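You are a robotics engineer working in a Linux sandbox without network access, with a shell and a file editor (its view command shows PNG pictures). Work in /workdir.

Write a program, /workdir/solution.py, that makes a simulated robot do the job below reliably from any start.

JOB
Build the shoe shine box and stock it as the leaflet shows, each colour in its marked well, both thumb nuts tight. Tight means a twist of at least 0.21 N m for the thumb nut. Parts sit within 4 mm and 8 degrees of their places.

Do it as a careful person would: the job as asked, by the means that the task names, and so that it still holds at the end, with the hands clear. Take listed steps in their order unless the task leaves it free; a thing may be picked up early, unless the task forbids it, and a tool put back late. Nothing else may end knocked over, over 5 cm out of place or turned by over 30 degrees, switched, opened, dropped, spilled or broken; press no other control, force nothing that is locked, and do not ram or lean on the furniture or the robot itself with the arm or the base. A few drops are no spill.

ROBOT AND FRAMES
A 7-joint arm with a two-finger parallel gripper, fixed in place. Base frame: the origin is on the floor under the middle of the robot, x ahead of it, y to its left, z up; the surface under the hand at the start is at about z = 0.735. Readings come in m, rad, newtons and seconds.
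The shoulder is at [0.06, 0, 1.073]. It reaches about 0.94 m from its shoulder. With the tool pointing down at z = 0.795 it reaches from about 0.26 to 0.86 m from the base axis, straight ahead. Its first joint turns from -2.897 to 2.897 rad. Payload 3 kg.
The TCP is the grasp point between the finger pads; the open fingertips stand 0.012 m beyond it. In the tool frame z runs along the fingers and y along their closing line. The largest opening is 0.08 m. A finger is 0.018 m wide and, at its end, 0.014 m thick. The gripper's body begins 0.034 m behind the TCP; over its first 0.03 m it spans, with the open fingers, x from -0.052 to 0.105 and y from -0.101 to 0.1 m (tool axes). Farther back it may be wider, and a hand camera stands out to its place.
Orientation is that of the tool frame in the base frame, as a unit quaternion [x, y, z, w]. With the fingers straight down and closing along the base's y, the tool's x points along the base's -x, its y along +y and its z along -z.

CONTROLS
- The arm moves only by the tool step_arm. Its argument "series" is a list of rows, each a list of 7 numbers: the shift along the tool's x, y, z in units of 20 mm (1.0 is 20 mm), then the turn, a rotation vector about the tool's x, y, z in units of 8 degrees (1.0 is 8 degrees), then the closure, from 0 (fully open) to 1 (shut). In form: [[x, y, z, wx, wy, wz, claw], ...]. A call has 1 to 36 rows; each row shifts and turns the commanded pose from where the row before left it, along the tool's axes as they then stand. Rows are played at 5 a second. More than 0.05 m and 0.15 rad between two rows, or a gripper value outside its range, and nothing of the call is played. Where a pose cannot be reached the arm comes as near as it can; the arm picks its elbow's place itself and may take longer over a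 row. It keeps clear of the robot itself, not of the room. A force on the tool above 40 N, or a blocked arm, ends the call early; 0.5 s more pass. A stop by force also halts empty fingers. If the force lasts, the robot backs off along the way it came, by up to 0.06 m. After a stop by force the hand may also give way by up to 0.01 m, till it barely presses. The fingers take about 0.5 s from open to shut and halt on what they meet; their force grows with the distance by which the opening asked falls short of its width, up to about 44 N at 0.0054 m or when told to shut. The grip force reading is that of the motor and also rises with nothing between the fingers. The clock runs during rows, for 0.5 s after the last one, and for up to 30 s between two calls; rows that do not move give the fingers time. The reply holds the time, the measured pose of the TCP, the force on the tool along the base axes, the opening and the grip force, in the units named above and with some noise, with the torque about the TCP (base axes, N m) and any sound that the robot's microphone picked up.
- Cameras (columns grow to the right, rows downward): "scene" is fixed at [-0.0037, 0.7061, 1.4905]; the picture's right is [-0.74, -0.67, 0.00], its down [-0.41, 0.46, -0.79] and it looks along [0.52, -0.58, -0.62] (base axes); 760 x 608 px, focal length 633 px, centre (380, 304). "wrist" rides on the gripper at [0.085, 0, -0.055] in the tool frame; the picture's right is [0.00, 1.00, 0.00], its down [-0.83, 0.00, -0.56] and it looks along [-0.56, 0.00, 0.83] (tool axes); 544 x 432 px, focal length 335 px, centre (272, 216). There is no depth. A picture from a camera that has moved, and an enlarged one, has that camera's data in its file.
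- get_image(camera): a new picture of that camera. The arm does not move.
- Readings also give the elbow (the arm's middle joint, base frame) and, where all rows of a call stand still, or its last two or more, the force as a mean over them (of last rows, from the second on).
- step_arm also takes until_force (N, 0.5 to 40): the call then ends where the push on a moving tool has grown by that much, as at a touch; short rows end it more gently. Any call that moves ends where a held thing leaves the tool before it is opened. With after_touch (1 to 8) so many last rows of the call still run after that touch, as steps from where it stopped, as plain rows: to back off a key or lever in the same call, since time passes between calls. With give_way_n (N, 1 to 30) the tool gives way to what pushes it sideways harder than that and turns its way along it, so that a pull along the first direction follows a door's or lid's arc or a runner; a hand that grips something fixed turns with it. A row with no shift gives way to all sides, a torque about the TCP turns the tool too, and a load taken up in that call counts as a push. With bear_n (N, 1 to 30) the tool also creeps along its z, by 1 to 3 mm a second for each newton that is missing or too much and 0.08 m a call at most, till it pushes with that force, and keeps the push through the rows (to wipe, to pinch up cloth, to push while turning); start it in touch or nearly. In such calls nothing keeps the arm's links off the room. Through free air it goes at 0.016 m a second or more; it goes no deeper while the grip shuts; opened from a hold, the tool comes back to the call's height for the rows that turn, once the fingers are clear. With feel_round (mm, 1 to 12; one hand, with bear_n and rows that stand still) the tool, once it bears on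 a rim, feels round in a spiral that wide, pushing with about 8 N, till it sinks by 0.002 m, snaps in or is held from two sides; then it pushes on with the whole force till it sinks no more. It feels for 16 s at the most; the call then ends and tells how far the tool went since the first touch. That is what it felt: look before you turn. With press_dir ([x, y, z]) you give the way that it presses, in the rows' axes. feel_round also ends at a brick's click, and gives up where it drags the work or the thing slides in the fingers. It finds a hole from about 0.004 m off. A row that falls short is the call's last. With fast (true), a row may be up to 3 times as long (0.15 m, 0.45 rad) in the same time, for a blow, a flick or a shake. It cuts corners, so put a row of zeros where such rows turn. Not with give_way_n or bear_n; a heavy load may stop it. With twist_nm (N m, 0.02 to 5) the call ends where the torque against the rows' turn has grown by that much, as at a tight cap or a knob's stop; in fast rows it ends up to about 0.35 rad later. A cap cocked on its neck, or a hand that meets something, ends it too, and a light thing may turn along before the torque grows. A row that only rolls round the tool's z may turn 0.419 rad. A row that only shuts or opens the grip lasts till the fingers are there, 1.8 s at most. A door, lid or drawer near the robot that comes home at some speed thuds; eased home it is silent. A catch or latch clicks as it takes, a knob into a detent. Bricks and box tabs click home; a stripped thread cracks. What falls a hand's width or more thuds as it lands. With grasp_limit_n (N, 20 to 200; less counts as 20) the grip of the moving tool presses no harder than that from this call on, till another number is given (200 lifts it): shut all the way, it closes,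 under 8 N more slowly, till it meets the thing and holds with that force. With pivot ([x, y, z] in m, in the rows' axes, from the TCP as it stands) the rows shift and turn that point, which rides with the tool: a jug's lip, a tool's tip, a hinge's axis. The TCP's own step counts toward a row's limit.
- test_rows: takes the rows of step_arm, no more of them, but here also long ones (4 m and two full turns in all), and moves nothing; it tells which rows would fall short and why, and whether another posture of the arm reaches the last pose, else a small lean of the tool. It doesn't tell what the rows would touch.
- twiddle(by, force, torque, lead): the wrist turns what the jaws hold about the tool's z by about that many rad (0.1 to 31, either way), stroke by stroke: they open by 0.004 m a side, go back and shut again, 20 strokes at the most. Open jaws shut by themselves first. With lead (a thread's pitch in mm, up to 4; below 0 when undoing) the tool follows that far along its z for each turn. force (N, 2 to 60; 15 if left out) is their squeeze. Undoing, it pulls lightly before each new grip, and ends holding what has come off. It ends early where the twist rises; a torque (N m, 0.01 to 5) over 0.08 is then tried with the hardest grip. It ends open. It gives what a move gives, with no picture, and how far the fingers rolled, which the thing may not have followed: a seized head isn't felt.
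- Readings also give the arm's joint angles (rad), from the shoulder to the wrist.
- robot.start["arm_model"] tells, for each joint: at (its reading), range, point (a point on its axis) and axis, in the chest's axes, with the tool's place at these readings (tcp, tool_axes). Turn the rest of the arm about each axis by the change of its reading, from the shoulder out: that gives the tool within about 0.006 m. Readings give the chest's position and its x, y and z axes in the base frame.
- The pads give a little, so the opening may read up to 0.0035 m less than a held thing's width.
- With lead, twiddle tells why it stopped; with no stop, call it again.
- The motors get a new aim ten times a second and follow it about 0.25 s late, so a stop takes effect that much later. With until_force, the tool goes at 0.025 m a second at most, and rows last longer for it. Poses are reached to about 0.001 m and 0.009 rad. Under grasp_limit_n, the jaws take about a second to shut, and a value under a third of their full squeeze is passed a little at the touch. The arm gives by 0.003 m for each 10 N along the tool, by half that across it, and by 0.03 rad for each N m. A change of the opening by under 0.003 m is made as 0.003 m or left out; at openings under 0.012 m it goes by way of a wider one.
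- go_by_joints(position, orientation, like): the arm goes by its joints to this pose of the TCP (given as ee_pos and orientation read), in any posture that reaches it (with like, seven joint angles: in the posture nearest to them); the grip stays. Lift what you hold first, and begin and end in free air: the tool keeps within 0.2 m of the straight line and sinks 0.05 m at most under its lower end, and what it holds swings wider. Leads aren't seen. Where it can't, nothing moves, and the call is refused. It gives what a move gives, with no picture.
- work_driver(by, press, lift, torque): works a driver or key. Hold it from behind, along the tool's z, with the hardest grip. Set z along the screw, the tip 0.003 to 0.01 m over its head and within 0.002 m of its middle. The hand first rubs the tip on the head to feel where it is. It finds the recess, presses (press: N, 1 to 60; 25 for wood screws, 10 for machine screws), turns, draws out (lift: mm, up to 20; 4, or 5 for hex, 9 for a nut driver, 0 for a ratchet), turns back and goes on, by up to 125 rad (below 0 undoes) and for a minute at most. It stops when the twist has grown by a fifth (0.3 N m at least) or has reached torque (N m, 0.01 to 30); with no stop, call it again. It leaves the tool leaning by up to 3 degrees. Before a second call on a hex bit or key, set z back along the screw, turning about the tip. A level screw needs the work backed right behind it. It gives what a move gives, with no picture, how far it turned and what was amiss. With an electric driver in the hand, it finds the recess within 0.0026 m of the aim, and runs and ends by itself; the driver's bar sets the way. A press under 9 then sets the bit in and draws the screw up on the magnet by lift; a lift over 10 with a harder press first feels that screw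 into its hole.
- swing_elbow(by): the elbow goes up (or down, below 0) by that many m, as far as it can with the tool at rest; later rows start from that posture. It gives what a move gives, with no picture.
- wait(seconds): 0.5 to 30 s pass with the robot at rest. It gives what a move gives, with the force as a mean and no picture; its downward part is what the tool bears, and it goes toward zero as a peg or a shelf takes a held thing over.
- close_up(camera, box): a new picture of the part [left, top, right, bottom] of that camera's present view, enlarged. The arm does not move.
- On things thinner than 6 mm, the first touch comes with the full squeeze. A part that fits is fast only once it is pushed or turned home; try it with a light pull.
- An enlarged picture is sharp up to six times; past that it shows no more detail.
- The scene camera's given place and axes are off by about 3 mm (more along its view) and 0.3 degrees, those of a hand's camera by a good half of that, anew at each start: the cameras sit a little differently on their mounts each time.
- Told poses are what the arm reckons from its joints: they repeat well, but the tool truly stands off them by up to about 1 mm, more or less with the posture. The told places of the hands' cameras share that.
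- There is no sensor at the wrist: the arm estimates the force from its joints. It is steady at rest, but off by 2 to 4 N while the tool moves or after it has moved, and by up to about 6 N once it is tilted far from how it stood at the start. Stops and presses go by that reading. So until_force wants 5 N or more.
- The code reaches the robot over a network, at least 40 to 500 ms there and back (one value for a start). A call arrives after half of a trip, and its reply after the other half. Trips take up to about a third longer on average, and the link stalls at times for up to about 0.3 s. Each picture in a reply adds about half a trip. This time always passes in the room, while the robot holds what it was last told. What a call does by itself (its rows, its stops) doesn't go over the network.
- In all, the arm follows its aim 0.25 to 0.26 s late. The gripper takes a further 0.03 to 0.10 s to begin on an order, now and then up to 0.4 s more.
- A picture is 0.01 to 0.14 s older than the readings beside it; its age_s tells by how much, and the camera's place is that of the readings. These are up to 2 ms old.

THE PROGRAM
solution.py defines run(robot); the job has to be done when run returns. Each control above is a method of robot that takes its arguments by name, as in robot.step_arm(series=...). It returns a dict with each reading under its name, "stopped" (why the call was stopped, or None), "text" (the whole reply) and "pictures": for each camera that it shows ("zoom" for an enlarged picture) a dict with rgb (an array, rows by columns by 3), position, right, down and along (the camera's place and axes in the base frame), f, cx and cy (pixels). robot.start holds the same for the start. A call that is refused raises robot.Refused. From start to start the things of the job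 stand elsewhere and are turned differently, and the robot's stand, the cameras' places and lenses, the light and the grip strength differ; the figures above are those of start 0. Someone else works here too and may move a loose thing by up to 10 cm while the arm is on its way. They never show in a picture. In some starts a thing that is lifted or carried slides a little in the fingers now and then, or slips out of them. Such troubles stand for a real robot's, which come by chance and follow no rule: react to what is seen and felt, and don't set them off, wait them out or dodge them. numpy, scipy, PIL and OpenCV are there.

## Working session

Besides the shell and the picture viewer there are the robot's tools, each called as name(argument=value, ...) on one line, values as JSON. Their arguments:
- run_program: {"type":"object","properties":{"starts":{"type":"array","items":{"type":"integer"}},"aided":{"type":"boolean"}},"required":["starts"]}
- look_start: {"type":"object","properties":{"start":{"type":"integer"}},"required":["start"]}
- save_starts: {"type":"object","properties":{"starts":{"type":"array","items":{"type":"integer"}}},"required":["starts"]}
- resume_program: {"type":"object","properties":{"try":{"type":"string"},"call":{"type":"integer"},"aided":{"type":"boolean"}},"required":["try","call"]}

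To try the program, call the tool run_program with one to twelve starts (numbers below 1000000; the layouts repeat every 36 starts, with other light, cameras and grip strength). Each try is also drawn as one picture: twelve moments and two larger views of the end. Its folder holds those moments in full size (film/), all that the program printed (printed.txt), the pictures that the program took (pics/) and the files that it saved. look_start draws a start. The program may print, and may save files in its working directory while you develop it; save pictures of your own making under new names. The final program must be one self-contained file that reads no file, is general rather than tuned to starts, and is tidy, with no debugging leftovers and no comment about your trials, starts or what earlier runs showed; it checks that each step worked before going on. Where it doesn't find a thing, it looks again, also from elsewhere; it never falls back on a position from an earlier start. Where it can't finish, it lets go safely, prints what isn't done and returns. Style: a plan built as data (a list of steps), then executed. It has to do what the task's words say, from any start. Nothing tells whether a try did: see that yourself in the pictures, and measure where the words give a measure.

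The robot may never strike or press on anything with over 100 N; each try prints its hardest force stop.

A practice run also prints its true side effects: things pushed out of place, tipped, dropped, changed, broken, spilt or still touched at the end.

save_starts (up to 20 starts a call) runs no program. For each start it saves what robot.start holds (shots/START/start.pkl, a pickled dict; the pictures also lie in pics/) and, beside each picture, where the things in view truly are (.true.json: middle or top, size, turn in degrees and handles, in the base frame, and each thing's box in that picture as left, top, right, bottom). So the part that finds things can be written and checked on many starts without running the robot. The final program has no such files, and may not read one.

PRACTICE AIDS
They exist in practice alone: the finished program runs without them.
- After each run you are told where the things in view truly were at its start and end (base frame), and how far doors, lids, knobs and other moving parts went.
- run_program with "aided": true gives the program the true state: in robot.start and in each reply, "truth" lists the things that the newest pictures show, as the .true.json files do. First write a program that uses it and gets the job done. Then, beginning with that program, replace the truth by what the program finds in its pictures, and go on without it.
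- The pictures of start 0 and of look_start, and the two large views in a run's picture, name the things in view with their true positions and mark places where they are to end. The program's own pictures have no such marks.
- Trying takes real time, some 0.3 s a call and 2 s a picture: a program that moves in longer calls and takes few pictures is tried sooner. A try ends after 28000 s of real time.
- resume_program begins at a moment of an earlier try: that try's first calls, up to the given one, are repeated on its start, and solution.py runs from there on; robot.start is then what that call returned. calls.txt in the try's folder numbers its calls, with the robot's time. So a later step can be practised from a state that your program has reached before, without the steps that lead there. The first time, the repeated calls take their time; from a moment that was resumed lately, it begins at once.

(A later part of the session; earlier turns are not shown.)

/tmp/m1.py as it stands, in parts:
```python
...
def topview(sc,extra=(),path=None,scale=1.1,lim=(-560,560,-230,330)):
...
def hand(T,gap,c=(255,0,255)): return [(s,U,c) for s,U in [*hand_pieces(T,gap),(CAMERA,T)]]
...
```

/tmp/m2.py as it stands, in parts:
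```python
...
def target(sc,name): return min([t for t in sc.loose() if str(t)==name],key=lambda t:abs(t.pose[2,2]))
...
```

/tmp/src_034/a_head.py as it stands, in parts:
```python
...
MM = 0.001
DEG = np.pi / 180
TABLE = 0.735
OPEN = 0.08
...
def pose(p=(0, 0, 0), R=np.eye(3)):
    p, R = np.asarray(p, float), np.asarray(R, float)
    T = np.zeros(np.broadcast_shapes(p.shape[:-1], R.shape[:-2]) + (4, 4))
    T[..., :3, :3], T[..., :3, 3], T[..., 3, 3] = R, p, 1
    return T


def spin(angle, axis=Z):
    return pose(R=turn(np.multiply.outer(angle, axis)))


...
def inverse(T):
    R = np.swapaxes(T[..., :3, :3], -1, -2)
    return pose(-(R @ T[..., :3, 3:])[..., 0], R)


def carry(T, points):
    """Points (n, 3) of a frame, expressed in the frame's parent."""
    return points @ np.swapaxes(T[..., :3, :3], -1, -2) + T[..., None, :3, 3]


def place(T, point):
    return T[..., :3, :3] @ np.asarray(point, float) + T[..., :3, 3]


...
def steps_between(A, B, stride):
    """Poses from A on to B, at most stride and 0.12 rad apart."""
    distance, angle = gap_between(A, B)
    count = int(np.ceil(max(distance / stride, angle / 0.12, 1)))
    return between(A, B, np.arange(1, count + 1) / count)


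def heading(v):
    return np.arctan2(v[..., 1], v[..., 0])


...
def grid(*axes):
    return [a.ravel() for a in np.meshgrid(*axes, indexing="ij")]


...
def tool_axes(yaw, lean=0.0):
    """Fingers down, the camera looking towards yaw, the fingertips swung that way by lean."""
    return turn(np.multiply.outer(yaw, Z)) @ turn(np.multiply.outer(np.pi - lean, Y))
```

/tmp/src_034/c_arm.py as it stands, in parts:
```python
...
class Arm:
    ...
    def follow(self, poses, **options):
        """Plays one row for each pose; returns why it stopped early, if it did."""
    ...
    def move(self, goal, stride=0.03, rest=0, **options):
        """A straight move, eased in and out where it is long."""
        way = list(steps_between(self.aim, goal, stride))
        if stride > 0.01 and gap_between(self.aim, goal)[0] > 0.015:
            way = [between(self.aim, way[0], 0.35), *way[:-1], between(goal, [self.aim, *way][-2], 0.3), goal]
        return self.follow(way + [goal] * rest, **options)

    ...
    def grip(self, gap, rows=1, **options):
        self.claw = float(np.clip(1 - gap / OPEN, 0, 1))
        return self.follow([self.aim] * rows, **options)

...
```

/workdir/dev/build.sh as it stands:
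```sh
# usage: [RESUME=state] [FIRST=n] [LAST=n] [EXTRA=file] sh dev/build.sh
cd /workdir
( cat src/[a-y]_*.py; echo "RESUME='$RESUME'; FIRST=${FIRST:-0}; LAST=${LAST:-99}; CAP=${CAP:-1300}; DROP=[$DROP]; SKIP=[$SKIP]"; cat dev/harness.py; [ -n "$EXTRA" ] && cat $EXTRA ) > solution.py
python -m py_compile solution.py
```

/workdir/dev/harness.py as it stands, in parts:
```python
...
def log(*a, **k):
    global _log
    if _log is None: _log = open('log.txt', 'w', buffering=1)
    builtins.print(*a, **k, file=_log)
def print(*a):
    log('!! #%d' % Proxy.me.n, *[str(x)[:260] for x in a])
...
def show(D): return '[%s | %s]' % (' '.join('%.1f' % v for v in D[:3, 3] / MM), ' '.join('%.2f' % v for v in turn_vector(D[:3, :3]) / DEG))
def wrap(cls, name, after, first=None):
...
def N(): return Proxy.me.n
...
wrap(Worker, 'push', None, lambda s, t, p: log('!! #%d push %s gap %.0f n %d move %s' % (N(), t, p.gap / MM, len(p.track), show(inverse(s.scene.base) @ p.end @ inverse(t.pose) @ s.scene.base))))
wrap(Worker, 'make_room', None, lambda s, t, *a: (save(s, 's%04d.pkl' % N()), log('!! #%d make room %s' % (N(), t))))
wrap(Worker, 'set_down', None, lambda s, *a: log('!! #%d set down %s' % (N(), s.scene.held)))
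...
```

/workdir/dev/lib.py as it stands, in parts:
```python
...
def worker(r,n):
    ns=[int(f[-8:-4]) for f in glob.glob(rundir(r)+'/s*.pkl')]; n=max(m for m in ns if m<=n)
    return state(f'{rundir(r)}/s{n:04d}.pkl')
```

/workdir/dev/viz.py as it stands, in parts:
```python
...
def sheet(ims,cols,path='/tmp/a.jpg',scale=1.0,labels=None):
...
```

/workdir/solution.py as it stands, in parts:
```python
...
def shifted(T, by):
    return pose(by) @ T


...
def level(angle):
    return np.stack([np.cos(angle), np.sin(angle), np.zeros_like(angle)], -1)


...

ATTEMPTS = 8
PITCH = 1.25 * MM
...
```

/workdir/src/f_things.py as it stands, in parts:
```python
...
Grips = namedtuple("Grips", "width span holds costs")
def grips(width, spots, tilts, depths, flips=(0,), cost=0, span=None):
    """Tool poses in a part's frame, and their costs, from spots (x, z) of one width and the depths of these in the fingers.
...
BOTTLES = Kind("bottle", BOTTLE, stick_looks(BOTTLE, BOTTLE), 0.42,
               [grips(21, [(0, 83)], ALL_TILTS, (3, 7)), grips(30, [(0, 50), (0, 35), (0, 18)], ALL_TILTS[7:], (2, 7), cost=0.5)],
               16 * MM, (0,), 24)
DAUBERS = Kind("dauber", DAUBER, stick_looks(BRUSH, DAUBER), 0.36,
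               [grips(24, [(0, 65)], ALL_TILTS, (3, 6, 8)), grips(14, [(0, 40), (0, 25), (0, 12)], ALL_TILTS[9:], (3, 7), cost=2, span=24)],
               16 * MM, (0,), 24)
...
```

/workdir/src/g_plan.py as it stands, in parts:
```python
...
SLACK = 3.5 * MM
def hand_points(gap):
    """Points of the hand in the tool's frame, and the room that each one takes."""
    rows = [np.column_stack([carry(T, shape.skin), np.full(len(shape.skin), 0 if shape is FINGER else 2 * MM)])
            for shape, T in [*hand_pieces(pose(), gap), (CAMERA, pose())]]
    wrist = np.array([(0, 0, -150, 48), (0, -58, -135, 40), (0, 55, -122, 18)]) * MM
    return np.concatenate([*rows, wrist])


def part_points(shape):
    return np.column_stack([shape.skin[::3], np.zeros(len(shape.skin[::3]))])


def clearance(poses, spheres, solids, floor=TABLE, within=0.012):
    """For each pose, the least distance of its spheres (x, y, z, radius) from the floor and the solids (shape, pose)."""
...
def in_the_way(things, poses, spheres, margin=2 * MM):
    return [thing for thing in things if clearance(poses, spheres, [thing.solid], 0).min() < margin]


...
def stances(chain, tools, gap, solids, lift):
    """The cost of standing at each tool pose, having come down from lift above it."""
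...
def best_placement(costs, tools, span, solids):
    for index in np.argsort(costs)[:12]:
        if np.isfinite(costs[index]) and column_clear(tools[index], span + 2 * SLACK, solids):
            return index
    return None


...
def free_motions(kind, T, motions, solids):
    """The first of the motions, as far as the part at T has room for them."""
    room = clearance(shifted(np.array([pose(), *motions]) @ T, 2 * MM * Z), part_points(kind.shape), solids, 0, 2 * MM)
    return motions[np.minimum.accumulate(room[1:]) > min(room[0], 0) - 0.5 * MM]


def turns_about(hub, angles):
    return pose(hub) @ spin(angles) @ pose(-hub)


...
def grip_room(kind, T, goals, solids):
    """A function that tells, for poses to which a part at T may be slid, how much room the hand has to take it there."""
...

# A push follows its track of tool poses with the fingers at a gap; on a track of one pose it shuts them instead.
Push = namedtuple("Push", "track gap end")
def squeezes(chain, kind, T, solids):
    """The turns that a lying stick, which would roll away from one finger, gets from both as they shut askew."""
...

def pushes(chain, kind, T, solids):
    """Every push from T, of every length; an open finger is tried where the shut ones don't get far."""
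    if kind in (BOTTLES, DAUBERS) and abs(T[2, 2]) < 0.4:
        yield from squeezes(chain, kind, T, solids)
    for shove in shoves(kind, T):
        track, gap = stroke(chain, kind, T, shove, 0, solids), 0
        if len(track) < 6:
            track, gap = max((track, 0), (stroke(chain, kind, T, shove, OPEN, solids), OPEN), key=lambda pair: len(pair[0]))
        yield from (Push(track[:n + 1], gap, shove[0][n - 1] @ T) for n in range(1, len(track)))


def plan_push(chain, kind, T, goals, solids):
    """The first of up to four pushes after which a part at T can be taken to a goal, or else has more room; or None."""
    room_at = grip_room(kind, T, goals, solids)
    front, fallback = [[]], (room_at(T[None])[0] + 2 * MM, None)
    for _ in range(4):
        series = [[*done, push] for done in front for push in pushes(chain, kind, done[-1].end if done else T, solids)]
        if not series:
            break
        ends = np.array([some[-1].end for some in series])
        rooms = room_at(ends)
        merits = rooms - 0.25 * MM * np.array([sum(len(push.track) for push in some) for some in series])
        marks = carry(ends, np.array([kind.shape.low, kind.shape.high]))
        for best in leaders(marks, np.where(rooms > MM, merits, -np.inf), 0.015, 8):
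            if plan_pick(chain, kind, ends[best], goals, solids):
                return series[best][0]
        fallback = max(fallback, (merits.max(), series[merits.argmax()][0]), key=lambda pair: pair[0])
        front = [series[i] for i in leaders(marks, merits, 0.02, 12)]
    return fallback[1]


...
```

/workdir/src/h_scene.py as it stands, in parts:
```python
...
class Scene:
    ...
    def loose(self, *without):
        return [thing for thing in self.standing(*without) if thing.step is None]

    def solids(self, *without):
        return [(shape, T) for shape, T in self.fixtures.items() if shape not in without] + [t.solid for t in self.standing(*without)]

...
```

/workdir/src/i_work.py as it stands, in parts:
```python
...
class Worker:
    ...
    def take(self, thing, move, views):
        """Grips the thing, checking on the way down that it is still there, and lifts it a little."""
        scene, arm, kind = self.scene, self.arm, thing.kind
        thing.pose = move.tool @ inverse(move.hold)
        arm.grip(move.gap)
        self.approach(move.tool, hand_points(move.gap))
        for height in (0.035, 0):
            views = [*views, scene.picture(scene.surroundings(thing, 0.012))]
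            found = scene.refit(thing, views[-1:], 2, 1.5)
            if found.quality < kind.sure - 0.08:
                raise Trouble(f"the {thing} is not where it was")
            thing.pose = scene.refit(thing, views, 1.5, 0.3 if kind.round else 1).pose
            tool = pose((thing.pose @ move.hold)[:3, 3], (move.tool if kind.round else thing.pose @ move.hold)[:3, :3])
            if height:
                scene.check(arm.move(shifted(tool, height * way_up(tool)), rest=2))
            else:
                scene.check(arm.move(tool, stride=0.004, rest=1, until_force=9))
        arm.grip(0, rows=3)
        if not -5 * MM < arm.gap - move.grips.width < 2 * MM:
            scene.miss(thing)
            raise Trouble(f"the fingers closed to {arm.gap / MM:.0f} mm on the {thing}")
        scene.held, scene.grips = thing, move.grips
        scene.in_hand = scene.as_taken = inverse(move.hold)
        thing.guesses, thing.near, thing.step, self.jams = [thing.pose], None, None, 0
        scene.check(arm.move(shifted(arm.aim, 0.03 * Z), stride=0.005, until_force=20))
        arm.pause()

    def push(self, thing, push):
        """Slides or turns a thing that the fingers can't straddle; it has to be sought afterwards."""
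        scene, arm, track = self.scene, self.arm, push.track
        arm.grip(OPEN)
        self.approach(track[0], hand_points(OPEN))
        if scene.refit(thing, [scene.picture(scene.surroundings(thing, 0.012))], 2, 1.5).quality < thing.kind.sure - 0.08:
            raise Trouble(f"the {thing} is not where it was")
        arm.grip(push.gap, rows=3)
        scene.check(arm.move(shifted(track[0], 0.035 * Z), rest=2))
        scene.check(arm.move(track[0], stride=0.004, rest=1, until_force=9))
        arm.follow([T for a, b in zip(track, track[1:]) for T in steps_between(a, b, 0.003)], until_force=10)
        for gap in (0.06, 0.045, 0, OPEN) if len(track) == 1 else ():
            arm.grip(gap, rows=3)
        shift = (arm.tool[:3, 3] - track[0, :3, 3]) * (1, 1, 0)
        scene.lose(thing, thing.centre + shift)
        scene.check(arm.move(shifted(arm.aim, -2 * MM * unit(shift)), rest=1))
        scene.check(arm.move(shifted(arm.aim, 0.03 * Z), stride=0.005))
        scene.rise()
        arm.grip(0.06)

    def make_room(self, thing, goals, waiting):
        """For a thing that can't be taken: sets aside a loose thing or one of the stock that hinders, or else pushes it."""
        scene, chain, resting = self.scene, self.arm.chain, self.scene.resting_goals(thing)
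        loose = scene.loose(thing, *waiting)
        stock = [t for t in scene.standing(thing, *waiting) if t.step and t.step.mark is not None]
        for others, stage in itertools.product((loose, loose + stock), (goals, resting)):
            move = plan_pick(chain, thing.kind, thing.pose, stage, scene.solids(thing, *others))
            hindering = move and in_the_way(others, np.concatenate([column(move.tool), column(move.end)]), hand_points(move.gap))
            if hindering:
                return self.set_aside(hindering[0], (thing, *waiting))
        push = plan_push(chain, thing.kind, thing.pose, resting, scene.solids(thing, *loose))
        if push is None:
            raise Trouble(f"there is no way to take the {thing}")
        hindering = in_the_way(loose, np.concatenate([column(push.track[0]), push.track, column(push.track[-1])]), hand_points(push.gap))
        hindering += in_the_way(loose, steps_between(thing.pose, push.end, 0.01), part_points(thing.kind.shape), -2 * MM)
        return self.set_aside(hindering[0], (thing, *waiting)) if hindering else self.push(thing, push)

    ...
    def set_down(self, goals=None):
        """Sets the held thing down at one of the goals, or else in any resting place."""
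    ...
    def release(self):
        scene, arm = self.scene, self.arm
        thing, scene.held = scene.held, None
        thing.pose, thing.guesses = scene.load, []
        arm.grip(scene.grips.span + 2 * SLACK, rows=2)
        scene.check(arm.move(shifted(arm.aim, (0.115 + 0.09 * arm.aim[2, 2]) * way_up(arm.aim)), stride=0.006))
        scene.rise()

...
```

```bash
cd /workdir; cat > /tmp/n5.py <<'E'
import sys; sys.path.insert(0,'/tmp')
from m2 import *
def scan(w,t):
    sc=w.scene; chain=w.arm.chain; kind=t.kind; T=t.pose; S=sc.solids(t,*sc.loose(t)); B=inverse(sc.base); best=None
    for share in (0.15,.25,.35,.45,.55,.65,.75,.85):
      for angle in (30,-30,40,-40,48,-48,54,-54,59,-59):
        flip,lean,sink,roll,side=grid((0,np.pi),np.array([0,10,-10,20,-20])*DEG,np.array([8,4])*MM,np.array([0,5,-5,10,-10])*DEG,np.array([0,6,-6,12,-12])*MM)
        hub=place(T,share*kind.shape.high[2]*Z)
        heights=np.maximum(-sink,TABLE+2.5*MM-hub[2])+(12*np.cos(lean)+9*np.abs(np.sin(lean)))*MM
        tools=pose(hub+np.outer(heights,Z),tool_axes(heading(T[:3,2])+angle*DEG+flip,lean))@spin(roll,X)@pose(np.outer(side,Y))
        cp=clearance(tools,hand_points(OPEN),[(kind.shape,T)],0); ok=cp>.8*MM
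        if not ok.any(): continue
        cs=np.full(len(tools),-1.); cs[ok]=clearance(tools[ok],hand_points(OPEN),S); ok&=cs>.8*MM
        if not ok.any(): continue
        c=np.full(len(tools),np.inf); c[ok]=stances(chain,tools[ok],OPEN,S+[(kind.shape,T)],.19); i=c.argmin()
        m=turns_about(hub,np.linspace(0,angle*DEG,6))
        print('  ',share,angle,'clear',ok.sum(),'reach',np.isfinite(c).sum(),'' if not np.isfinite(c[i]) else 'cost %.1f lean %.0f sink %.0f roll %.0f side %.0f cp %.1f cs %.1f'%(c[i],lean[i]/DEG,sink[i]/MM,roll[i]/DEG,side[i]/MM,cp[i]/MM,cs[i]/MM),'free',len(free_motions(kind,T,m,S)))
for r,n,name in (('032_55',294,'blue bottle'),('036_55',339,'blue bottle'),('033_74',378,'black dauber'),('033_105',401,'cream dauber')):
    w=worker(r,n); t=target(w.scene,name); B=inverse(w.scene.base); print(r,place(B,t.centre),(B@t.pose)[:3,2]); scan(w,t)
E
export OMP_NUM_THREADS=1 OPENBLAS_NUM_THREADS=1; time python /tmp/n5.py
```

```text
032_55 [0.161 0.138 0.015] [-0.992  0.129 -0.011]
   0.15 -54 clear 2 reach 0  free 3
   0.15 -59 clear 23 reach 0  free 3
   0.25 -54 clear 7 reach 0  free 4
   0.25 -59 clear 29 reach 2 cost 2.9 lean 0 sink 4 roll 0 side 12 cp 2.0 cs 1.9 free 4
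   0.35 -54 clear 9 reach 1 cost 5.3 lean -10 sink 4 roll 10 side 6 cp 2.5 cs 1.3 free 5
   0.35 -59 clear 21 reach 2 cost 4.3 lean 0 sink 4 roll 0 side 0 cp 3.0 cs 3.6 free 4
   0.45 -48 clear 5 reach 1 cost 3.5 lean -10 sink 4 roll 10 side 6 cp 2.2 cs 1.2 free 6
   0.45 -54 clear 11 reach 1 cost 4.8 lean 0 sink 4 roll 0 side 0 cp 1.5 cs 1.8 free 6
   0.45 -59 clear 2 reach 0  free 6
   0.55 -48 clear 9 reach 1 cost 3.6 lean -10 sink 4 roll 10 side 6 cp 2.2 cs 1.1 free 6
   0.55 54 clear 3 reach 0  free 6
   0.55 -54 clear 15 reach 1 cost 4.9 lean 0 sink 4 roll 0 side 0 cp 1.5 cs 0.9 free 6
   0.65 -48 clear 12 reach 1 cost 3.6 lean -10 sink 4 roll 10 side 6 cp 2.2 cs 1.0 free 6
   0.65 54 clear 3 reach 0  free 5
   0.65 -54 clear 19 reach 0  free 6
   0.65 59 clear 1 reach 0  free 4
   0.65 -59 clear 12 reach 1 cost 6.0 lean 0 sink 4 roll 0 side -6 cp 1.2 cs 4.0 free 5
   0.75 -40 clear 2 reach 0  free 6
   0.75 -48 clear 10 reach 1 cost 2.2 lean 0 sink 4 roll 5 side 6 cp 1.7 cs 1.3 free 5
   0.75 -54 clear 30 reach 1 cost 1.8 lean 0 sink 4 roll 5 side -6 cp 5.3 cs 2.7 free 5
   0.75 59 clear 3 reach 0  free 4
   0.75 -59 clear 34 reach 3 cost 2.7 lean 0 sink 4 roll 5 side -12 cp 2.2 cs 3.5 free 4
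   0.85 -40 clear 3 reach 0  free 6
   0.85 -48 clear 11 reach 0  free 5
   0.85 -54 clear 17 reach 0  free 4
   0.85 59 clear 1 reach 0  free 3
   0.85 -59 clear 15 reach 2 cost 3.6 lean 0 sink 4 roll 5 side -12 cp 4.5 cs 0.9 free 4
036_55 [0.085 0.159 0.015] [-0.949  0.315 -0.007]
   0.15 -48 clear 8 reach 4 cost 2.7 lean 0 sink 4 roll 5 side 12 cp 7.9 cs 1.0 free 1
   0.15 -54 clear 18 reach 7 cost 2.2 lean 0 sink 4 roll 5 side 12 cp 5.7 cs 1.8 free 1
   0.15 -59 clear 14 reach 3 cost 2.3 lean 0 sink 4 roll 5 side 12 cp 3.4 cs 2.0 free 1
   0.25 -40 clear 2 reach 0  free 2
   0.25 -48 clear 14 reach 4 cost 2.7 lean 0 sink 4 roll 5 side 6 cp 6.7 cs 1.5 free 1
   0.25 -54 clear 18 reach 7 cost 2.2 lean 0 sink 4 roll 5 side 6 cp 4.4 cs 2.4 free 1
   0.25 -59 clear 23 reach 8 cost 2.2 lean 0 sink 4 roll 5 side 12 cp 2.5 cs 5.6 free 1
   0.35 -40 clear 2 reach 0  free 2
   0.35 -48 clear 9 reach 3 cost 1.9 lean 0 sink 4 roll 10 side 0 cp 4.7 cs 2.1 free 2
   0.35 -54 clear 13 reach 5 cost 2.2 lean 0 sink 4 roll 10 side 0 cp 4.5 cs 2.1 free 1
   0.35 -59 clear 12 reach 5 cost 2.5 lean 0 sink 4 roll 10 side 0 cp 2.6 cs 2.1 free 1
   0.45 -48 clear 5 reach 1 cost 2.7 lean 0 sink 4 roll 10 side 6 cp 2.3 cs 1.0 free 2
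   0.45 -54 clear 7 reach 4 cost 2.5 lean 0 sink 4 roll 10 side 0 cp 2.5 cs 2.0 free 2
   0.55 -48 clear 2 reach 0  free 2
   0.55 -54 clear 4 reach 2 cost 2.8 lean 0 sink 4 roll 10 side 0 cp 2.5 cs 1.9 free 2
   0.65 -54 clear 1 reach 1 cost 2.0 lean 10 sink 4 roll 10 side 0 cp 3.1 cs 1.6 free 2
   0.75 -59 clear 2 reach 2 cost 1.4 lean 10 sink 4 roll 10 side -6 cp 2.8 cs 2.5 free 4
033_74 [0.131 0.187 0.011] [-0.984 -0.15   0.097]
   0.15 -40 clear 11 reach 11 cost 1.7 lean -20 sink 4 roll 0 side 12 cp 6.5 cs 3.5 free 4
   0.15 -48 clear 33 reach 31 cost 0.6 lean 10 sink 4 roll 0 side 0 cp 7.9 cs 4.4 free 4
   0.15 -54 clear 42 reach 39 cost 0.6 lean 10 sink 4 roll 0 side 0 cp 4.7 cs 4.4 free 3
   0.15 -59 clear 31 reach 26 cost 0.5 lean 0 sink 4 roll 0 side 12 cp 4.6 cs 4.4 free 3
   0.25 -48 clear 21 reach 21 cost 1.2 lean 10 sink 4 roll 0 side -12 cp 3.6 cs 5.2 free 4
   0.25 -54 clear 21 reach 19 cost 1.5 lean 10 sink 4 roll 0 side 0 cp 2.6 cs 2.4 free 4
   0.25 -59 clear 18 reach 12 cost 1.3 lean 0 sink 4 roll 0 side 12 cp 5.6 cs 2.6 free 4
   0.45 54 clear 2 reach 0  free 6
   0.45 59 clear 2 reach 1 cost 1.9 lean 10 sink 4 roll 5 side 0 cp 3.4 cs 1.8 free 5
   0.45 -59 clear 4 reach 1 cost 4.4 lean -10 sink 4 roll -5 side -12 cp 2.0 cs 1.1 free 5
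   0.55 48 clear 6 reach 0  free 5
   0.55 54 clear 9 reach 3 cost 1.0 lean 10 sink 4 roll -5 side 6 cp 3.2 cs 3.3 free 4
   0.55 -54 clear 4 reach 1 cost 4.0 lean -10 sink 4 roll -5 side -12 cp 4.4 cs 1.0 free 6
   0.55 59 clear 16 reach 7 cost 1.1 lean 10 sink 4 roll 5 side 0 cp 3.0 cs 3.2 free 4
   0.55 -59 clear 8 reach 3 cost 2.5 lean 10 sink 4 roll 0 side 12 cp 1.5 cs 1.1 free 6
   0.65 40 clear 7 reach 0  free 5
   0.65 48 clear 27 reach 1 cost 2.0 lean 10 sink 4 roll 0 side -6 cp 6.2 cs 1.6 free 4
   0.65 54 clear 35 reach 13 cost 0.6 lean 10 sink 4 roll 0 side 0 cp 6.6 cs 4.4 free 3
   0.65 -54 clear 4 reach 0  free 6
   0.65 59 clear 43 reach 16 cost 0.2 lean 0 sink 4 roll 0 side 0 cp 6.0 cs 5.7 free 3
   0.65 -59 clear 14 reach 4 cost 2.2 lean 10 sink 4 roll 0 side 12 cp 1.5 cs 2.6 free 6
   0.75 40 clear 6 reach 0  free 4
   0.75 48 clear 50 reach 7 cost 0.7 lean 0 sink 4 roll -5 side -12 cp 4.0 cs 3.8 free 3
   0.75 -48 clear 2 reach 0  free 6
   0.75 54 clear 86 reach 34 cost 0.2 lean 10 sink 4 roll 0 side -6 cp 7.8 cs 8.4 free 3
   0.75 -54 clear 5 reach 0  free 6
   0.75 59 clear 97 reach 46 cost 0.1 lean 0 sink 4 roll 0 side -6 cp 8.6 cs 8.9 free 3
   0.75 -59 clear 18 reach 2 cost 4.0 lean -10 sink 4 roll -5 side -12 cp 2.0 cs 3.9 free 6
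   0.85 40 clear 4 reach 0  free 3
   0.85 48 clear 70 reach 19 cost 0.2 lean 10 sink 4 roll 0 side -12 cp 8.9 cs 7.8 free 3
   0.85 -48 clear 4 reach 0  free 6
   0.85 54 clear 105 reach 51 cost 0.1 lean 10 sink 4 roll 0 side -6 cp 11.6 cs 10.1 free 3
   0.85 -54 clear 9 reach 2 cost 3.3 lean -10 sink 4 roll -5 side -12 cp 4.4 cs 2.1 free 6
   0.85 59 clear 114 reach 68 cost 0.1 lean 0 sink 4 roll 0 side -12 cp 9.2 cs 10.4 free 2
   0.85 -59 clear 15 reach 6 cost 3.3 lean -10 sink 4 roll -5 side -6 cp 5.1 cs 3.2 free 6
033_105 [0.06  0.189 0.011] [-0.976  0.198  0.087]
   0.15 -40 clear 3 reach 0  free 2
   0.15 -48 clear 6 reach 6 cost 3.9 lean -20 sink 4 roll 0 side -6 cp 9.1 cs 4.2 free 2
   0.15 -54 clear 11 reach 3 cost 2.0 lean -10 sink 4 roll 0 side 12 cp 8.1 cs 2.8 free 2
   0.15 -59 clear 10 reach 6 cost 0.6 lean 0 sink 4 roll 0 side 12 cp 4.4 cs 4.2 free 2
   0.25 -40 clear 2 reach 2 cost 3.7 lean -20 sink 4 roll 0 side -12 cp 10.7 cs 2.2 free 2
   0.25 -48 clear 10 reach 10 cost 1.9 lean 0 sink 4 roll 0 side 6 cp 7.7 cs 1.7 free 2
   0.25 -54 clear 17 reach 9 cost 0.6 lean 0 sink 4 roll 0 side 12 cp 5.9 cs 4.0 free 2
   0.25 -59 clear 18 reach 12 cost 0.3 lean 0 sink 4 roll 0 side 12 cp 5.6 cs 4.9 free 2
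   0.35 -48 clear 6 reach 6 cost 4.3 lean -20 sink 4 roll 0 side -12 cp 7.4 cs 4.2 free 2
   0.35 -54 clear 22 reach 16 cost 0.6 lean 0 sink 4 roll 0 side 6 cp 5.9 cs 3.9 free 2
   0.35 -59 clear 19 reach 13 cost 0.6 lean 0 sink 4 roll 0 side 6 cp 4.0 cs 5.7 free 2
   0.45 -40 clear 1 reach 1 cost 5.0 lean -20 sink 4 roll -5 side -12 cp 11.4 cs 1.1 free 3
   0.45 -48 clear 10 reach 7 cost 1.6 lean 10 sink 4 roll 0 side 12 cp 6.5 cs 2.2 free 3
   0.45 -54 clear 29 reach 24 cost 0.8 lean 10 sink 4 roll 0 side 12 cp 3.8 cs 5.3 free 3
   0.45 -59 clear 29 reach 27 cost 0.5 lean 10 sink 4 roll 0 side 6 cp 4.5 cs 6.4 free 2
   0.55 -48 clear 5 reach 3 cost 2.1 lean 10 sink 4 roll 5 side 12 cp 7.0 cs 1.6 free 3
   0.55 -54 clear 21 reach 19 cost 0.8 lean 10 sink 4 roll 0 side 12 cp 3.8 cs 3.7 free 3
   0.55 -59 clear 27 reach 27 cost 0.5 lean 10 sink 4 roll 0 side 6 cp 4.6 cs 5.1 free 3
   0.65 -48 clear 3 reach 2 cost 2.4 lean 20 sink 4 roll 5 side 12 cp 8.2 cs 1.5 free 5
   0.65 -54 clear 10 reach 10 cost 1.3 lean 20 sink 4 roll 5 side 6 cp 8.9 cs 3.1 free 5
   0.65 -59 clear 27 reach 27 cost 0.9 lean 10 sink 4 roll 0 side 6 cp 4.6 cs 3.4 free 4
   0.75 -54 clear 7 reach 7 cost 1.4 lean 20 sink 4 roll 5 side 12 cp 5.5 cs 3.0 free 6
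   0.75 -59 clear 22 reach 22 cost 0.8 lean 10 sink 4 roll 5 side 6 cp 5.0 cs 3.6 free 6
   0.85 -54 clear 3 reach 3 cost 2.5 lean 20 sink 4 roll 5 side 12 cp 5.5 cs 1.3 free 6
   0.85 -59 clear 14 reach 14 cost 1.3 lean 20 sink 4 roll 5 side 12 cp 3.2 cs 4.1 free 6
real	1m37.568s
user	1m30.482s
sys	0m4.460s
```

```bash
cd /workdir; python - <<'E'
import sys; sys.path.insert(0,'/tmp'); from sub import *
cut('src/g_plan.py','# A push follows its track','def pushes','''# A push follows its track of tool poses with the fingers at a gap. With a track of one pose it is a snatch: the fingers shut there.
Push = namedtuple("Push", "track gap end")


def plan_snatch(chain, kind, T, solids):
    """The best way to take a lying stick with the fingers askew, so that it turns in them as they shut; or None."""
    if kind not in (BOTTLES, DAUBERS) or abs(T[2, 2]) > 0.4:
        return None
    ways = np.column_stack(grid(np.linspace(0.18, 0.82, 9), np.outer((30, 42, 50, 55, 59), (DEG, -DEG)).ravel()))
    hubs = carry(T, np.outer(ways[:, 0] * kind.shape.high[2], Z))
    turns = [turns_about(hub, np.linspace(0, skew, 6)) for hub, skew in zip(hubs, ways[:, 1])]
    costs = np.array([-0.6 * len(free_motions(kind, T, some, solids)) for some in turns]) + 12 * (ways[:, 0] - 0.5) ** 2 + ways[:, 1] ** 2
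    way, flip, lean, roll, side, sink = grid(range(len(ways)), (0, np.pi), np.array([0, 10, -10, 20]) * DEG, np.array([0, 6, -6]) * DEG,
                                             np.array([0, 8, -8]) * MM, np.array([7, 4]) * MM)
    heights = np.maximum(-sink, TABLE + 2.5 * MM - hubs[way, 2]) + (12 * np.cos(lean) + 9 * np.abs(np.sin(lean))) * MM
    middles = pose(hubs[way] + np.outer(heights, Z), tool_axes(heading(T[:3, 2]) + ways[way, 1] + flip, lean)) @ spin(roll, X)
    tools, others = middles @ pose(np.outer(side, Y)), solids + [(kind.shape, T)]
    costs = costs[way] + stances(chain, tools, OPEN, others, 0.19) + 60 * np.abs(side) + 4 * np.abs(roll) - 200 * sink
    best = best_placement(costs, tools, OPEN - 2 * SLACK, others)
    return None if best is None else Push(tools[[best]], OPEN, tools[best] @ inverse(middles[best]) @ turns[way[best]][-1] @ T)


''')
sub('src/g_plan.py','''    if kind in (BOTTLES, DAUBERS) and abs(T[2, 2]) < 0.4:
        yield from squeezes(chain, kind, T, solids)
''','')
cut('src/g_plan.py','def plan_push','        ends = np.array([some','''def plan_push(chain, kind, T, goals, solids):
    """A snatch, or the first of up to three pushes after which a part at T can be taken, or else has more room; or None."""
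    room_at = grip_room(kind, T, goals, solids)
    front, fallback = [[]], (room_at(T[None])[0] + 2 * MM, None)
    for _ in range(3):
        for done in front[:5]:
            snatch = plan_snatch(chain, kind, done[-1].end if done else T, solids)
            if snatch:
                return [*done, snatch][0]
        series = [[*done, push] for done in front for push in pushes(chain, kind, done[-1].end if done else T, solids)]
        if not series:
            break
''')
sub('src/i_work.py','''        scene.held, scene.grips = thing, move.grips
        scene.in_hand = scene.as_taken = inverse(move.hold)
''','''        self.lift(thing, move.grips, inverse(move.hold))

    def lift(self, thing, grips, in_hand):
        scene, arm = self.scene, self.arm
        scene.held, scene.grips, scene.in_hand, scene.as_taken = thing, grips, in_hand, in_hand
''')
sub('src/i_work.py','''"""Slides or turns a thing that the fingers can't straddle; it has to be sought afterwards."""''','''"""Slides or turns a thing that the fingers can't straddle squarely, or snatches it and lays it elsewhere."""''')
sub('src/i_work.py','''        arm.follow([T for a, b in zip(track, track[1:]) for T in steps_between(a, b, 0.003)], until_force=10)
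        for gap in (0.06, 0.045, 0, OPEN) if len(track) == 1 else ():
            arm.grip(gap, rows=3)
''','''        if len(track) == 1:
            for gap in (0.06, 0.045, 0):
                arm.grip(gap, rows=3)
            widths = 2 * thing.kind.shape.profile[:, 0]
            self.lift(thing, Grips(widths.min(), widths.max(), None, None), inverse(track[0]) @ push.end)
            return self.set_down()
        arm.follow([T for a, b in zip(track, track[1:]) for T in steps_between(a, b, 0.003)], until_force=10)
''')
sub('src/i_work.py','arm.grip(scene.grips.span + 2 * SLACK, rows=2)','arm.grip(max(scene.grips.span, arm.gap) + 2 * SLACK, rows=2)')
sub('src/i_work.py','''        hindering += in_the_way(loose, steps_between(thing.pose, push.end, 0.01), part_points(thing.kind.shape), -2 * MM)
''','''        hindering += in_the_way(loose, steps_between(thing.pose, push.end, 0.01), part_points(thing.kind.shape), -2 * MM)
''')
sub('dev/harness.py',"wrap(Worker, 'make_room'","wrap(Worker, 'lift', lambda s, *a: log('   #%d lifted gap %.1f' % (N(), s.arm.gap / MM)), lambda s, *a: log('   #%d shut gap %.1f force %s' % (N(), s.arm.gap / MM, s.arm.force)))\nwrap(Worker, 'make_room'")
E
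cat > /tmp/n6.py <<'E'
import sys; sys.path.insert(0,'/tmp')
from m2 import *
ims=[]
for r,n,name in (('032_55',294,'blue bottle'),('036_55',339,'blue bottle'),('033_74',378,'black dauber'),('033_105',401,'cream dauber')):
    w=worker(r,n); sc=w.scene; t=target(sc,name); t0=time.time(); p=plan_snatch(w.arm.chain,t.kind,t.pose,sc.solids(t,*sc.loose(t)))
    print(r,p and show(inverse(t.pose)@p.track[0]),time.time()-t0)
    ims.append(topview(sc,[(t.kind.shape,p.end,(255,130,0)),*hand(p.track[0],OPEN)] if p else [],scale=1.3,lim=(-200,420,0,300)))
sheet(ims,2)
E
export OMP_NUM_THREADS=1 OPENBLAS_NUM_THREADS=1; time python /tmp/n6.py
```

```text
032_55 [-4.5 8.8 61.1 | 92.24 25.77 -29.66] 10.861529111862183
036_55 [0.0 8.0 31.1 | 91.37 29.74 -33.59] 11.309343814849854
033_74 [0.0 5.0 58.2 | 93.01 -26.02 23.18] 6.337981462478638
033_105 [-0.1 9.3 65.6 | 95.12 17.27 -32.07] 6.476021766662598
real	0m38.067s
user	0m35.751s
sys	0m1.785s
```

View /tmp/a.jpg

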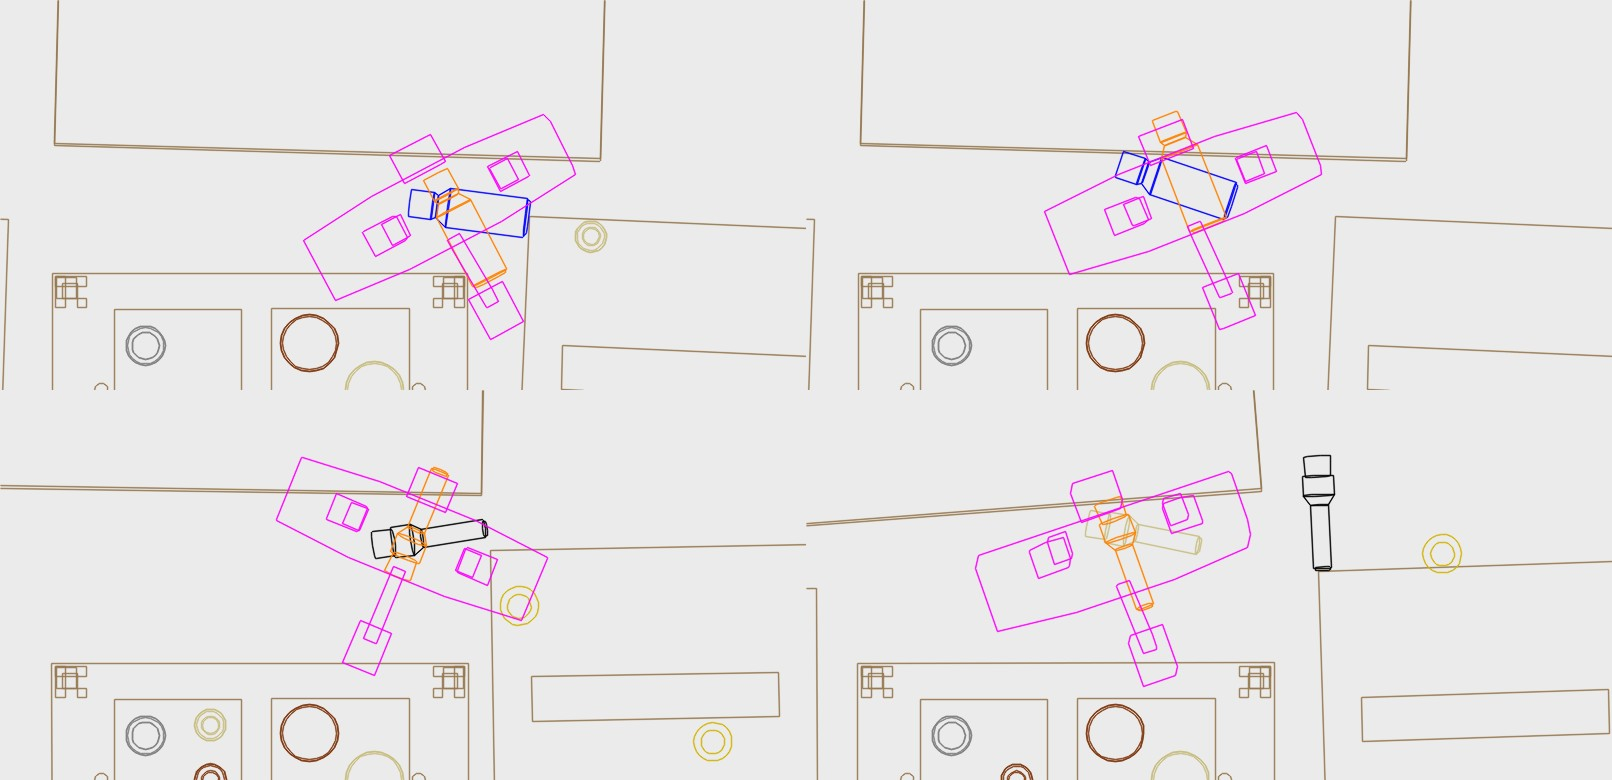

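```bash
cd /workdir; python - <<'E'
import sys; sys.path.insert(0,'/tmp'); from sub import *
cut('src/g_plan.py','    ways = np.column_stack(grid(np.linspace(0.18','def pushes','''    (foot, _), (top, length), yaw = kind.shape.profile[0], kind.shape.profile[-1], heading(T[:3, 2])
    spots, skews = grid(np.linspace(0.26, 0.68, 7) * length, np.outer((30, 42, 50, 55, 59), (DEG, -DEG)).ravel())
    hubs = carry(T, np.outer(spots, Z))
    turns = [turns_about(hub, np.linspace(0, skew, 6)) for hub, skew in zip(hubs, skews)]
    touches = np.outer((foot, top), np.abs(np.tan(skews))) + 9 * MM / np.cos(skews)
    costs = skews ** 2 + np.maximum(touches + 4 * MM - [spots, length - spots], 0).sum(0) / (2 * MM)
    costs -= [0.6 * len(free_motions(kind, T, some, solids)) for some in turns]
    way, flip, lean, roll, side, sink = grid(range(len(spots)), (0, np.pi), np.array([0, 10, -10, 20]) * DEG, np.array([0, 6, -6]) * DEG,
                                             np.array([0, 4, -4]) * MM, np.array([7, 4]) * MM)
    heights = np.maximum(-sink, TABLE + 2.5 * MM - hubs[way, 2]) + (12 * np.cos(lean) + 9 * np.abs(np.sin(lean))) * MM
    offsets, others = np.outer(side, level(yaw + np.pi / 2)), solids + [(kind.shape, T)]
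    tools = pose(hubs[way] + offsets + np.outer(heights, Z), tool_axes(yaw + skews[way] + flip, lean)) @ spin(roll, X)
    costs = costs[way] + stances(chain, tools, OPEN, others, 0.19) + 60 * np.abs(side) + 4 * np.abs(roll) - 200 * sink
    best = best_placement(costs, tools, OPEN - 2 * SLACK, others)
    return None if best is None else Push(tools[[best]], OPEN, shifted(turns[way[best]][-1] @ T, offsets[best]))


''')
E
export OMP_NUM_THREADS=1 OPENBLAS_NUM_THREADS=1; time python /tmp/n6.py;  RESUME="035:55:299:0:6 033:74:378:0:12 033:105:401:0:9 034:13:85:10:12 033:78:154:0:5" CAP=620 sh dev/build.sh; sed -i 's/^ATTEMPTS = 8/ATTEMPTS = 3/' solution.py
```

```text
032_55 [0.1 9.4 49.3 | 77.47 20.62 -33.61] 8.37656569480896
036_55 [4.0 8.0 36.5 | 91.37 29.74 -33.59] 8.30504322052002
033_74 [4.0 6.3 54.0 | 94.46 -40.95 22.07] 4.870530366897583
033_105 [3.9 6.4 41.7 | 88.26 21.93 -33.56] 6.060173511505127
real	0m30.495s
user	0m28.946s
sys	0m1.317s
```

resume_program(try="035_start55", call=299, aided=true)

```text
start 55: the program ran to its end; ended at 695 s after 104 calls; force stops 0; side effects: none; picture: runs/037_start55/film.png
truly, at the start (base frame, m): shine box base middle [0.507, 0.452, 0.818], turned -43.0 degrees; green end panel middle [0.122, 0.669, 0.805], turned 45.0 degrees; red side panel middle [0.29, 0.615, 0.769], turned 45.0 degrees; green end panel middle [0.233, 0.782, 0.805], turned 45.0 degrees; red side panel middle [0.322, 0.583, 0.769], turned 45.0 degrees; yellow divider middle [0.262, 0.643, 0.769], turned 45.0 degrees; foot rest middle [0.219, 0.685, 0.762], turned 45.0 degrees; black polish tin middle [0.768, 0.122, 0.753], turned 106.0 degrees; black dauber middle [0.647, 0.276, 0.787], turned -15.0 degrees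; brown polish tin middle [0.605, 0.132, 0.753], turned -117.0 degrees; brown dauber middle [0.719, 0.199, 0.787], turned 137.0 degrees; cream polish tin middle [0.89, 0.206, 0.753], turned 11.0 degrees; cream dauber middle [0.774, 0.367, 0.787], turned 48.0 degrees; blue bottle middle [0.718, 0.445, 0.75], turned -139.0 degrees; white bottle middle [0.687, 0.139, 0.789], turned 30.0 degrees; thumb nut middle [0.628, 0.062, 0.744], turned 80.0 degrees
truly, at the end (base frame, m): shine box base middle [0.507, 0.452, 0.818], turned -43.0 degrees; green end panel middle [0.122, 0.669, 0.805], turned 45.0 degrees; red side panel middle [0.29, 0.615, 0.769], turned 45.0 degrees; green end panel middle [0.233, 0.782, 0.805], turned 45.0 degrees; red side panel middle [0.322, 0.583, 0.769], turned 45.0 degrees; yellow divider middle [0.262, 0.643, 0.769], turned 45.0 degrees; foot rest middle [0.219, 0.685, 0.762], turned 45.0 degrees; black polish tin middle [0.511, 0.401, 0.773], turned 21.0 degrees; black dauber middle [0.589, 0.163, 0.787], turned -11.0 degrees; brown polish tin middle [0.558, 0.452, 0.773], turned -70.0 degrees; brown dauber middle [0.719, 0.199, 0.787], turned 137.0 degrees; cream polish tin middle [0.571, 0.393, 0.773], turned -77.0 degrees; cream dauber middle [0.643, 0.256, 0.787], turned 107.0 degrees; blue bottle middle [0.419, 0.487, 0.795], turned -141.0 degrees; white bottle middle [0.465, 0.537, 0.795], turned 27.0 degrees; thumb nut middle [0.628, 0.062, 0.744], turned 80.0 degrees
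left [] calls 403 cpu 90
```

```bash
cd /workdir; for d in runs/037*; do echo == $d; grep '^!\|STEP\|^left\|resumed\|Error\|  T #\|gap\|load\|release' $d/log.txt | cut -c1-170; done
```

```text
== runs/037_start55
resumed 0.02100000000000002
STEP 5 blue a bottle into its well call 300 cpu 2
!! #309 make room blue bottle
!! #309 push blue bottle gap 80 n 1 move [-46.4 187.6 -0.0 | -0.01 -0.01 -55.00]
   T #319 blue bottle moved [0.718, 0.445, 0.75] -> [0.714, 0.442, 0.75] tilt 90 -> 90 yaw -139.0 -> 168.0 (tcp [0.72 0.45 0.76])
   #319 shut gap 29.0 force [1.11 0.16 0.24]
   T #320 held blue bottle in tool [8.  1.  8.5], believed [ 5.2 -0.9  8.5] tilt 90
   #321 lifted gap 28.7
!! #321 set down blue bottle
   #322 load q0.50 n87 [-0.9 0.1 -2.9 | 5.52 0.53 -0.10]
   #326 load q0.52 n88 [0.1 0.0 0.0 | 0.02 0.00 0.00]
   #328 release at [326.5 60.3 21.1 | 43.85 99.30 99.24] force [ 2.4 -0.3  2. ]
!  #340 take blue bottle cost 17.0 gap 44 hold [1.9 0.0 49.5 | 0.00 105.00 0.00] tool z [ 0.25  0.01 -0.97]
   #348 shut gap 29.0 force [ 0.66 -1.91  0.4 ]
   T #349 held blue bottle in tool [-4.7 -0.9  1.3], believed [-4.1  0.   0.9] tilt 90
   #350 lifted gap 29.0
   #350 gap 29.0
!! #350 set down blue bottle
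   #351 load q0.49 n100 [0.0 0.1 -0.5 | 0.00 -0.01 0.00]
   T #353 held blue bottle in tool [-5.1  0.8  0.6], believed [-4.5  0.1  0.8] tilt 90
   #355 load q0.54 n100 [-0.0 0.0 -0.1 | 0.00 0.02 0.00]
   #357 release at [352.1 -75.9 22.6 | 99.46 -43.54 98.80] force [-1.2 -0.8 -0.7]
!  #369 take blue bottle cost 5.2 gap 35 hold [-1.9 0.0 85.3 | 0.00 -40.00 0.00] tool z [ 0.    0.77 -0.64]
   #379 shut gap 19.9 force [ 2.62  1.06 -0.62]
   T #380 held blue bottle in tool [24.6 -0.7 32. ], believed [23.9  0.  31.5] tilt 90
   #381 lifted gap 19.9
   #381 gap 19.9
   #382 load q0.61 n109 [0.1 0.1 0.2 | -0.00 -0.08 0.01]
   T #385 held blue bottle in tool [23.9 -0.3 36. ], believed [23.8  0.1 31.4] tilt 7
   #388 load q0.63 n107 [3.4 0.0 -3.5 | -0.17 -2.82 -0.01]
   #389 load q0.62 n107 [0.0 0.0 0.0 | 0.01 0.00 -0.00]
   T #390 held blue bottle in tool [25.   1.4 36. ], believed [25.2  0.3 34.9] tilt 3
   #391 load q0.66 n108 [0.6 0.1 -0.0 | 0.11 -0.07 -0.01]
   T #393 held blue bottle in tool [24.  -0.4 35.9], believed [24.7  0.2 35.3] tilt 0
   #394 load q0.55 n108 [-0.4 0.1 0.0 | 0.08 -0.02 0.00]
   #398 release at [-88.0 -33.6 14.6 | -0.14 0.07 179.84] force [-1.1 -0.1  2.3]
left [] calls 403 cpu 90
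```

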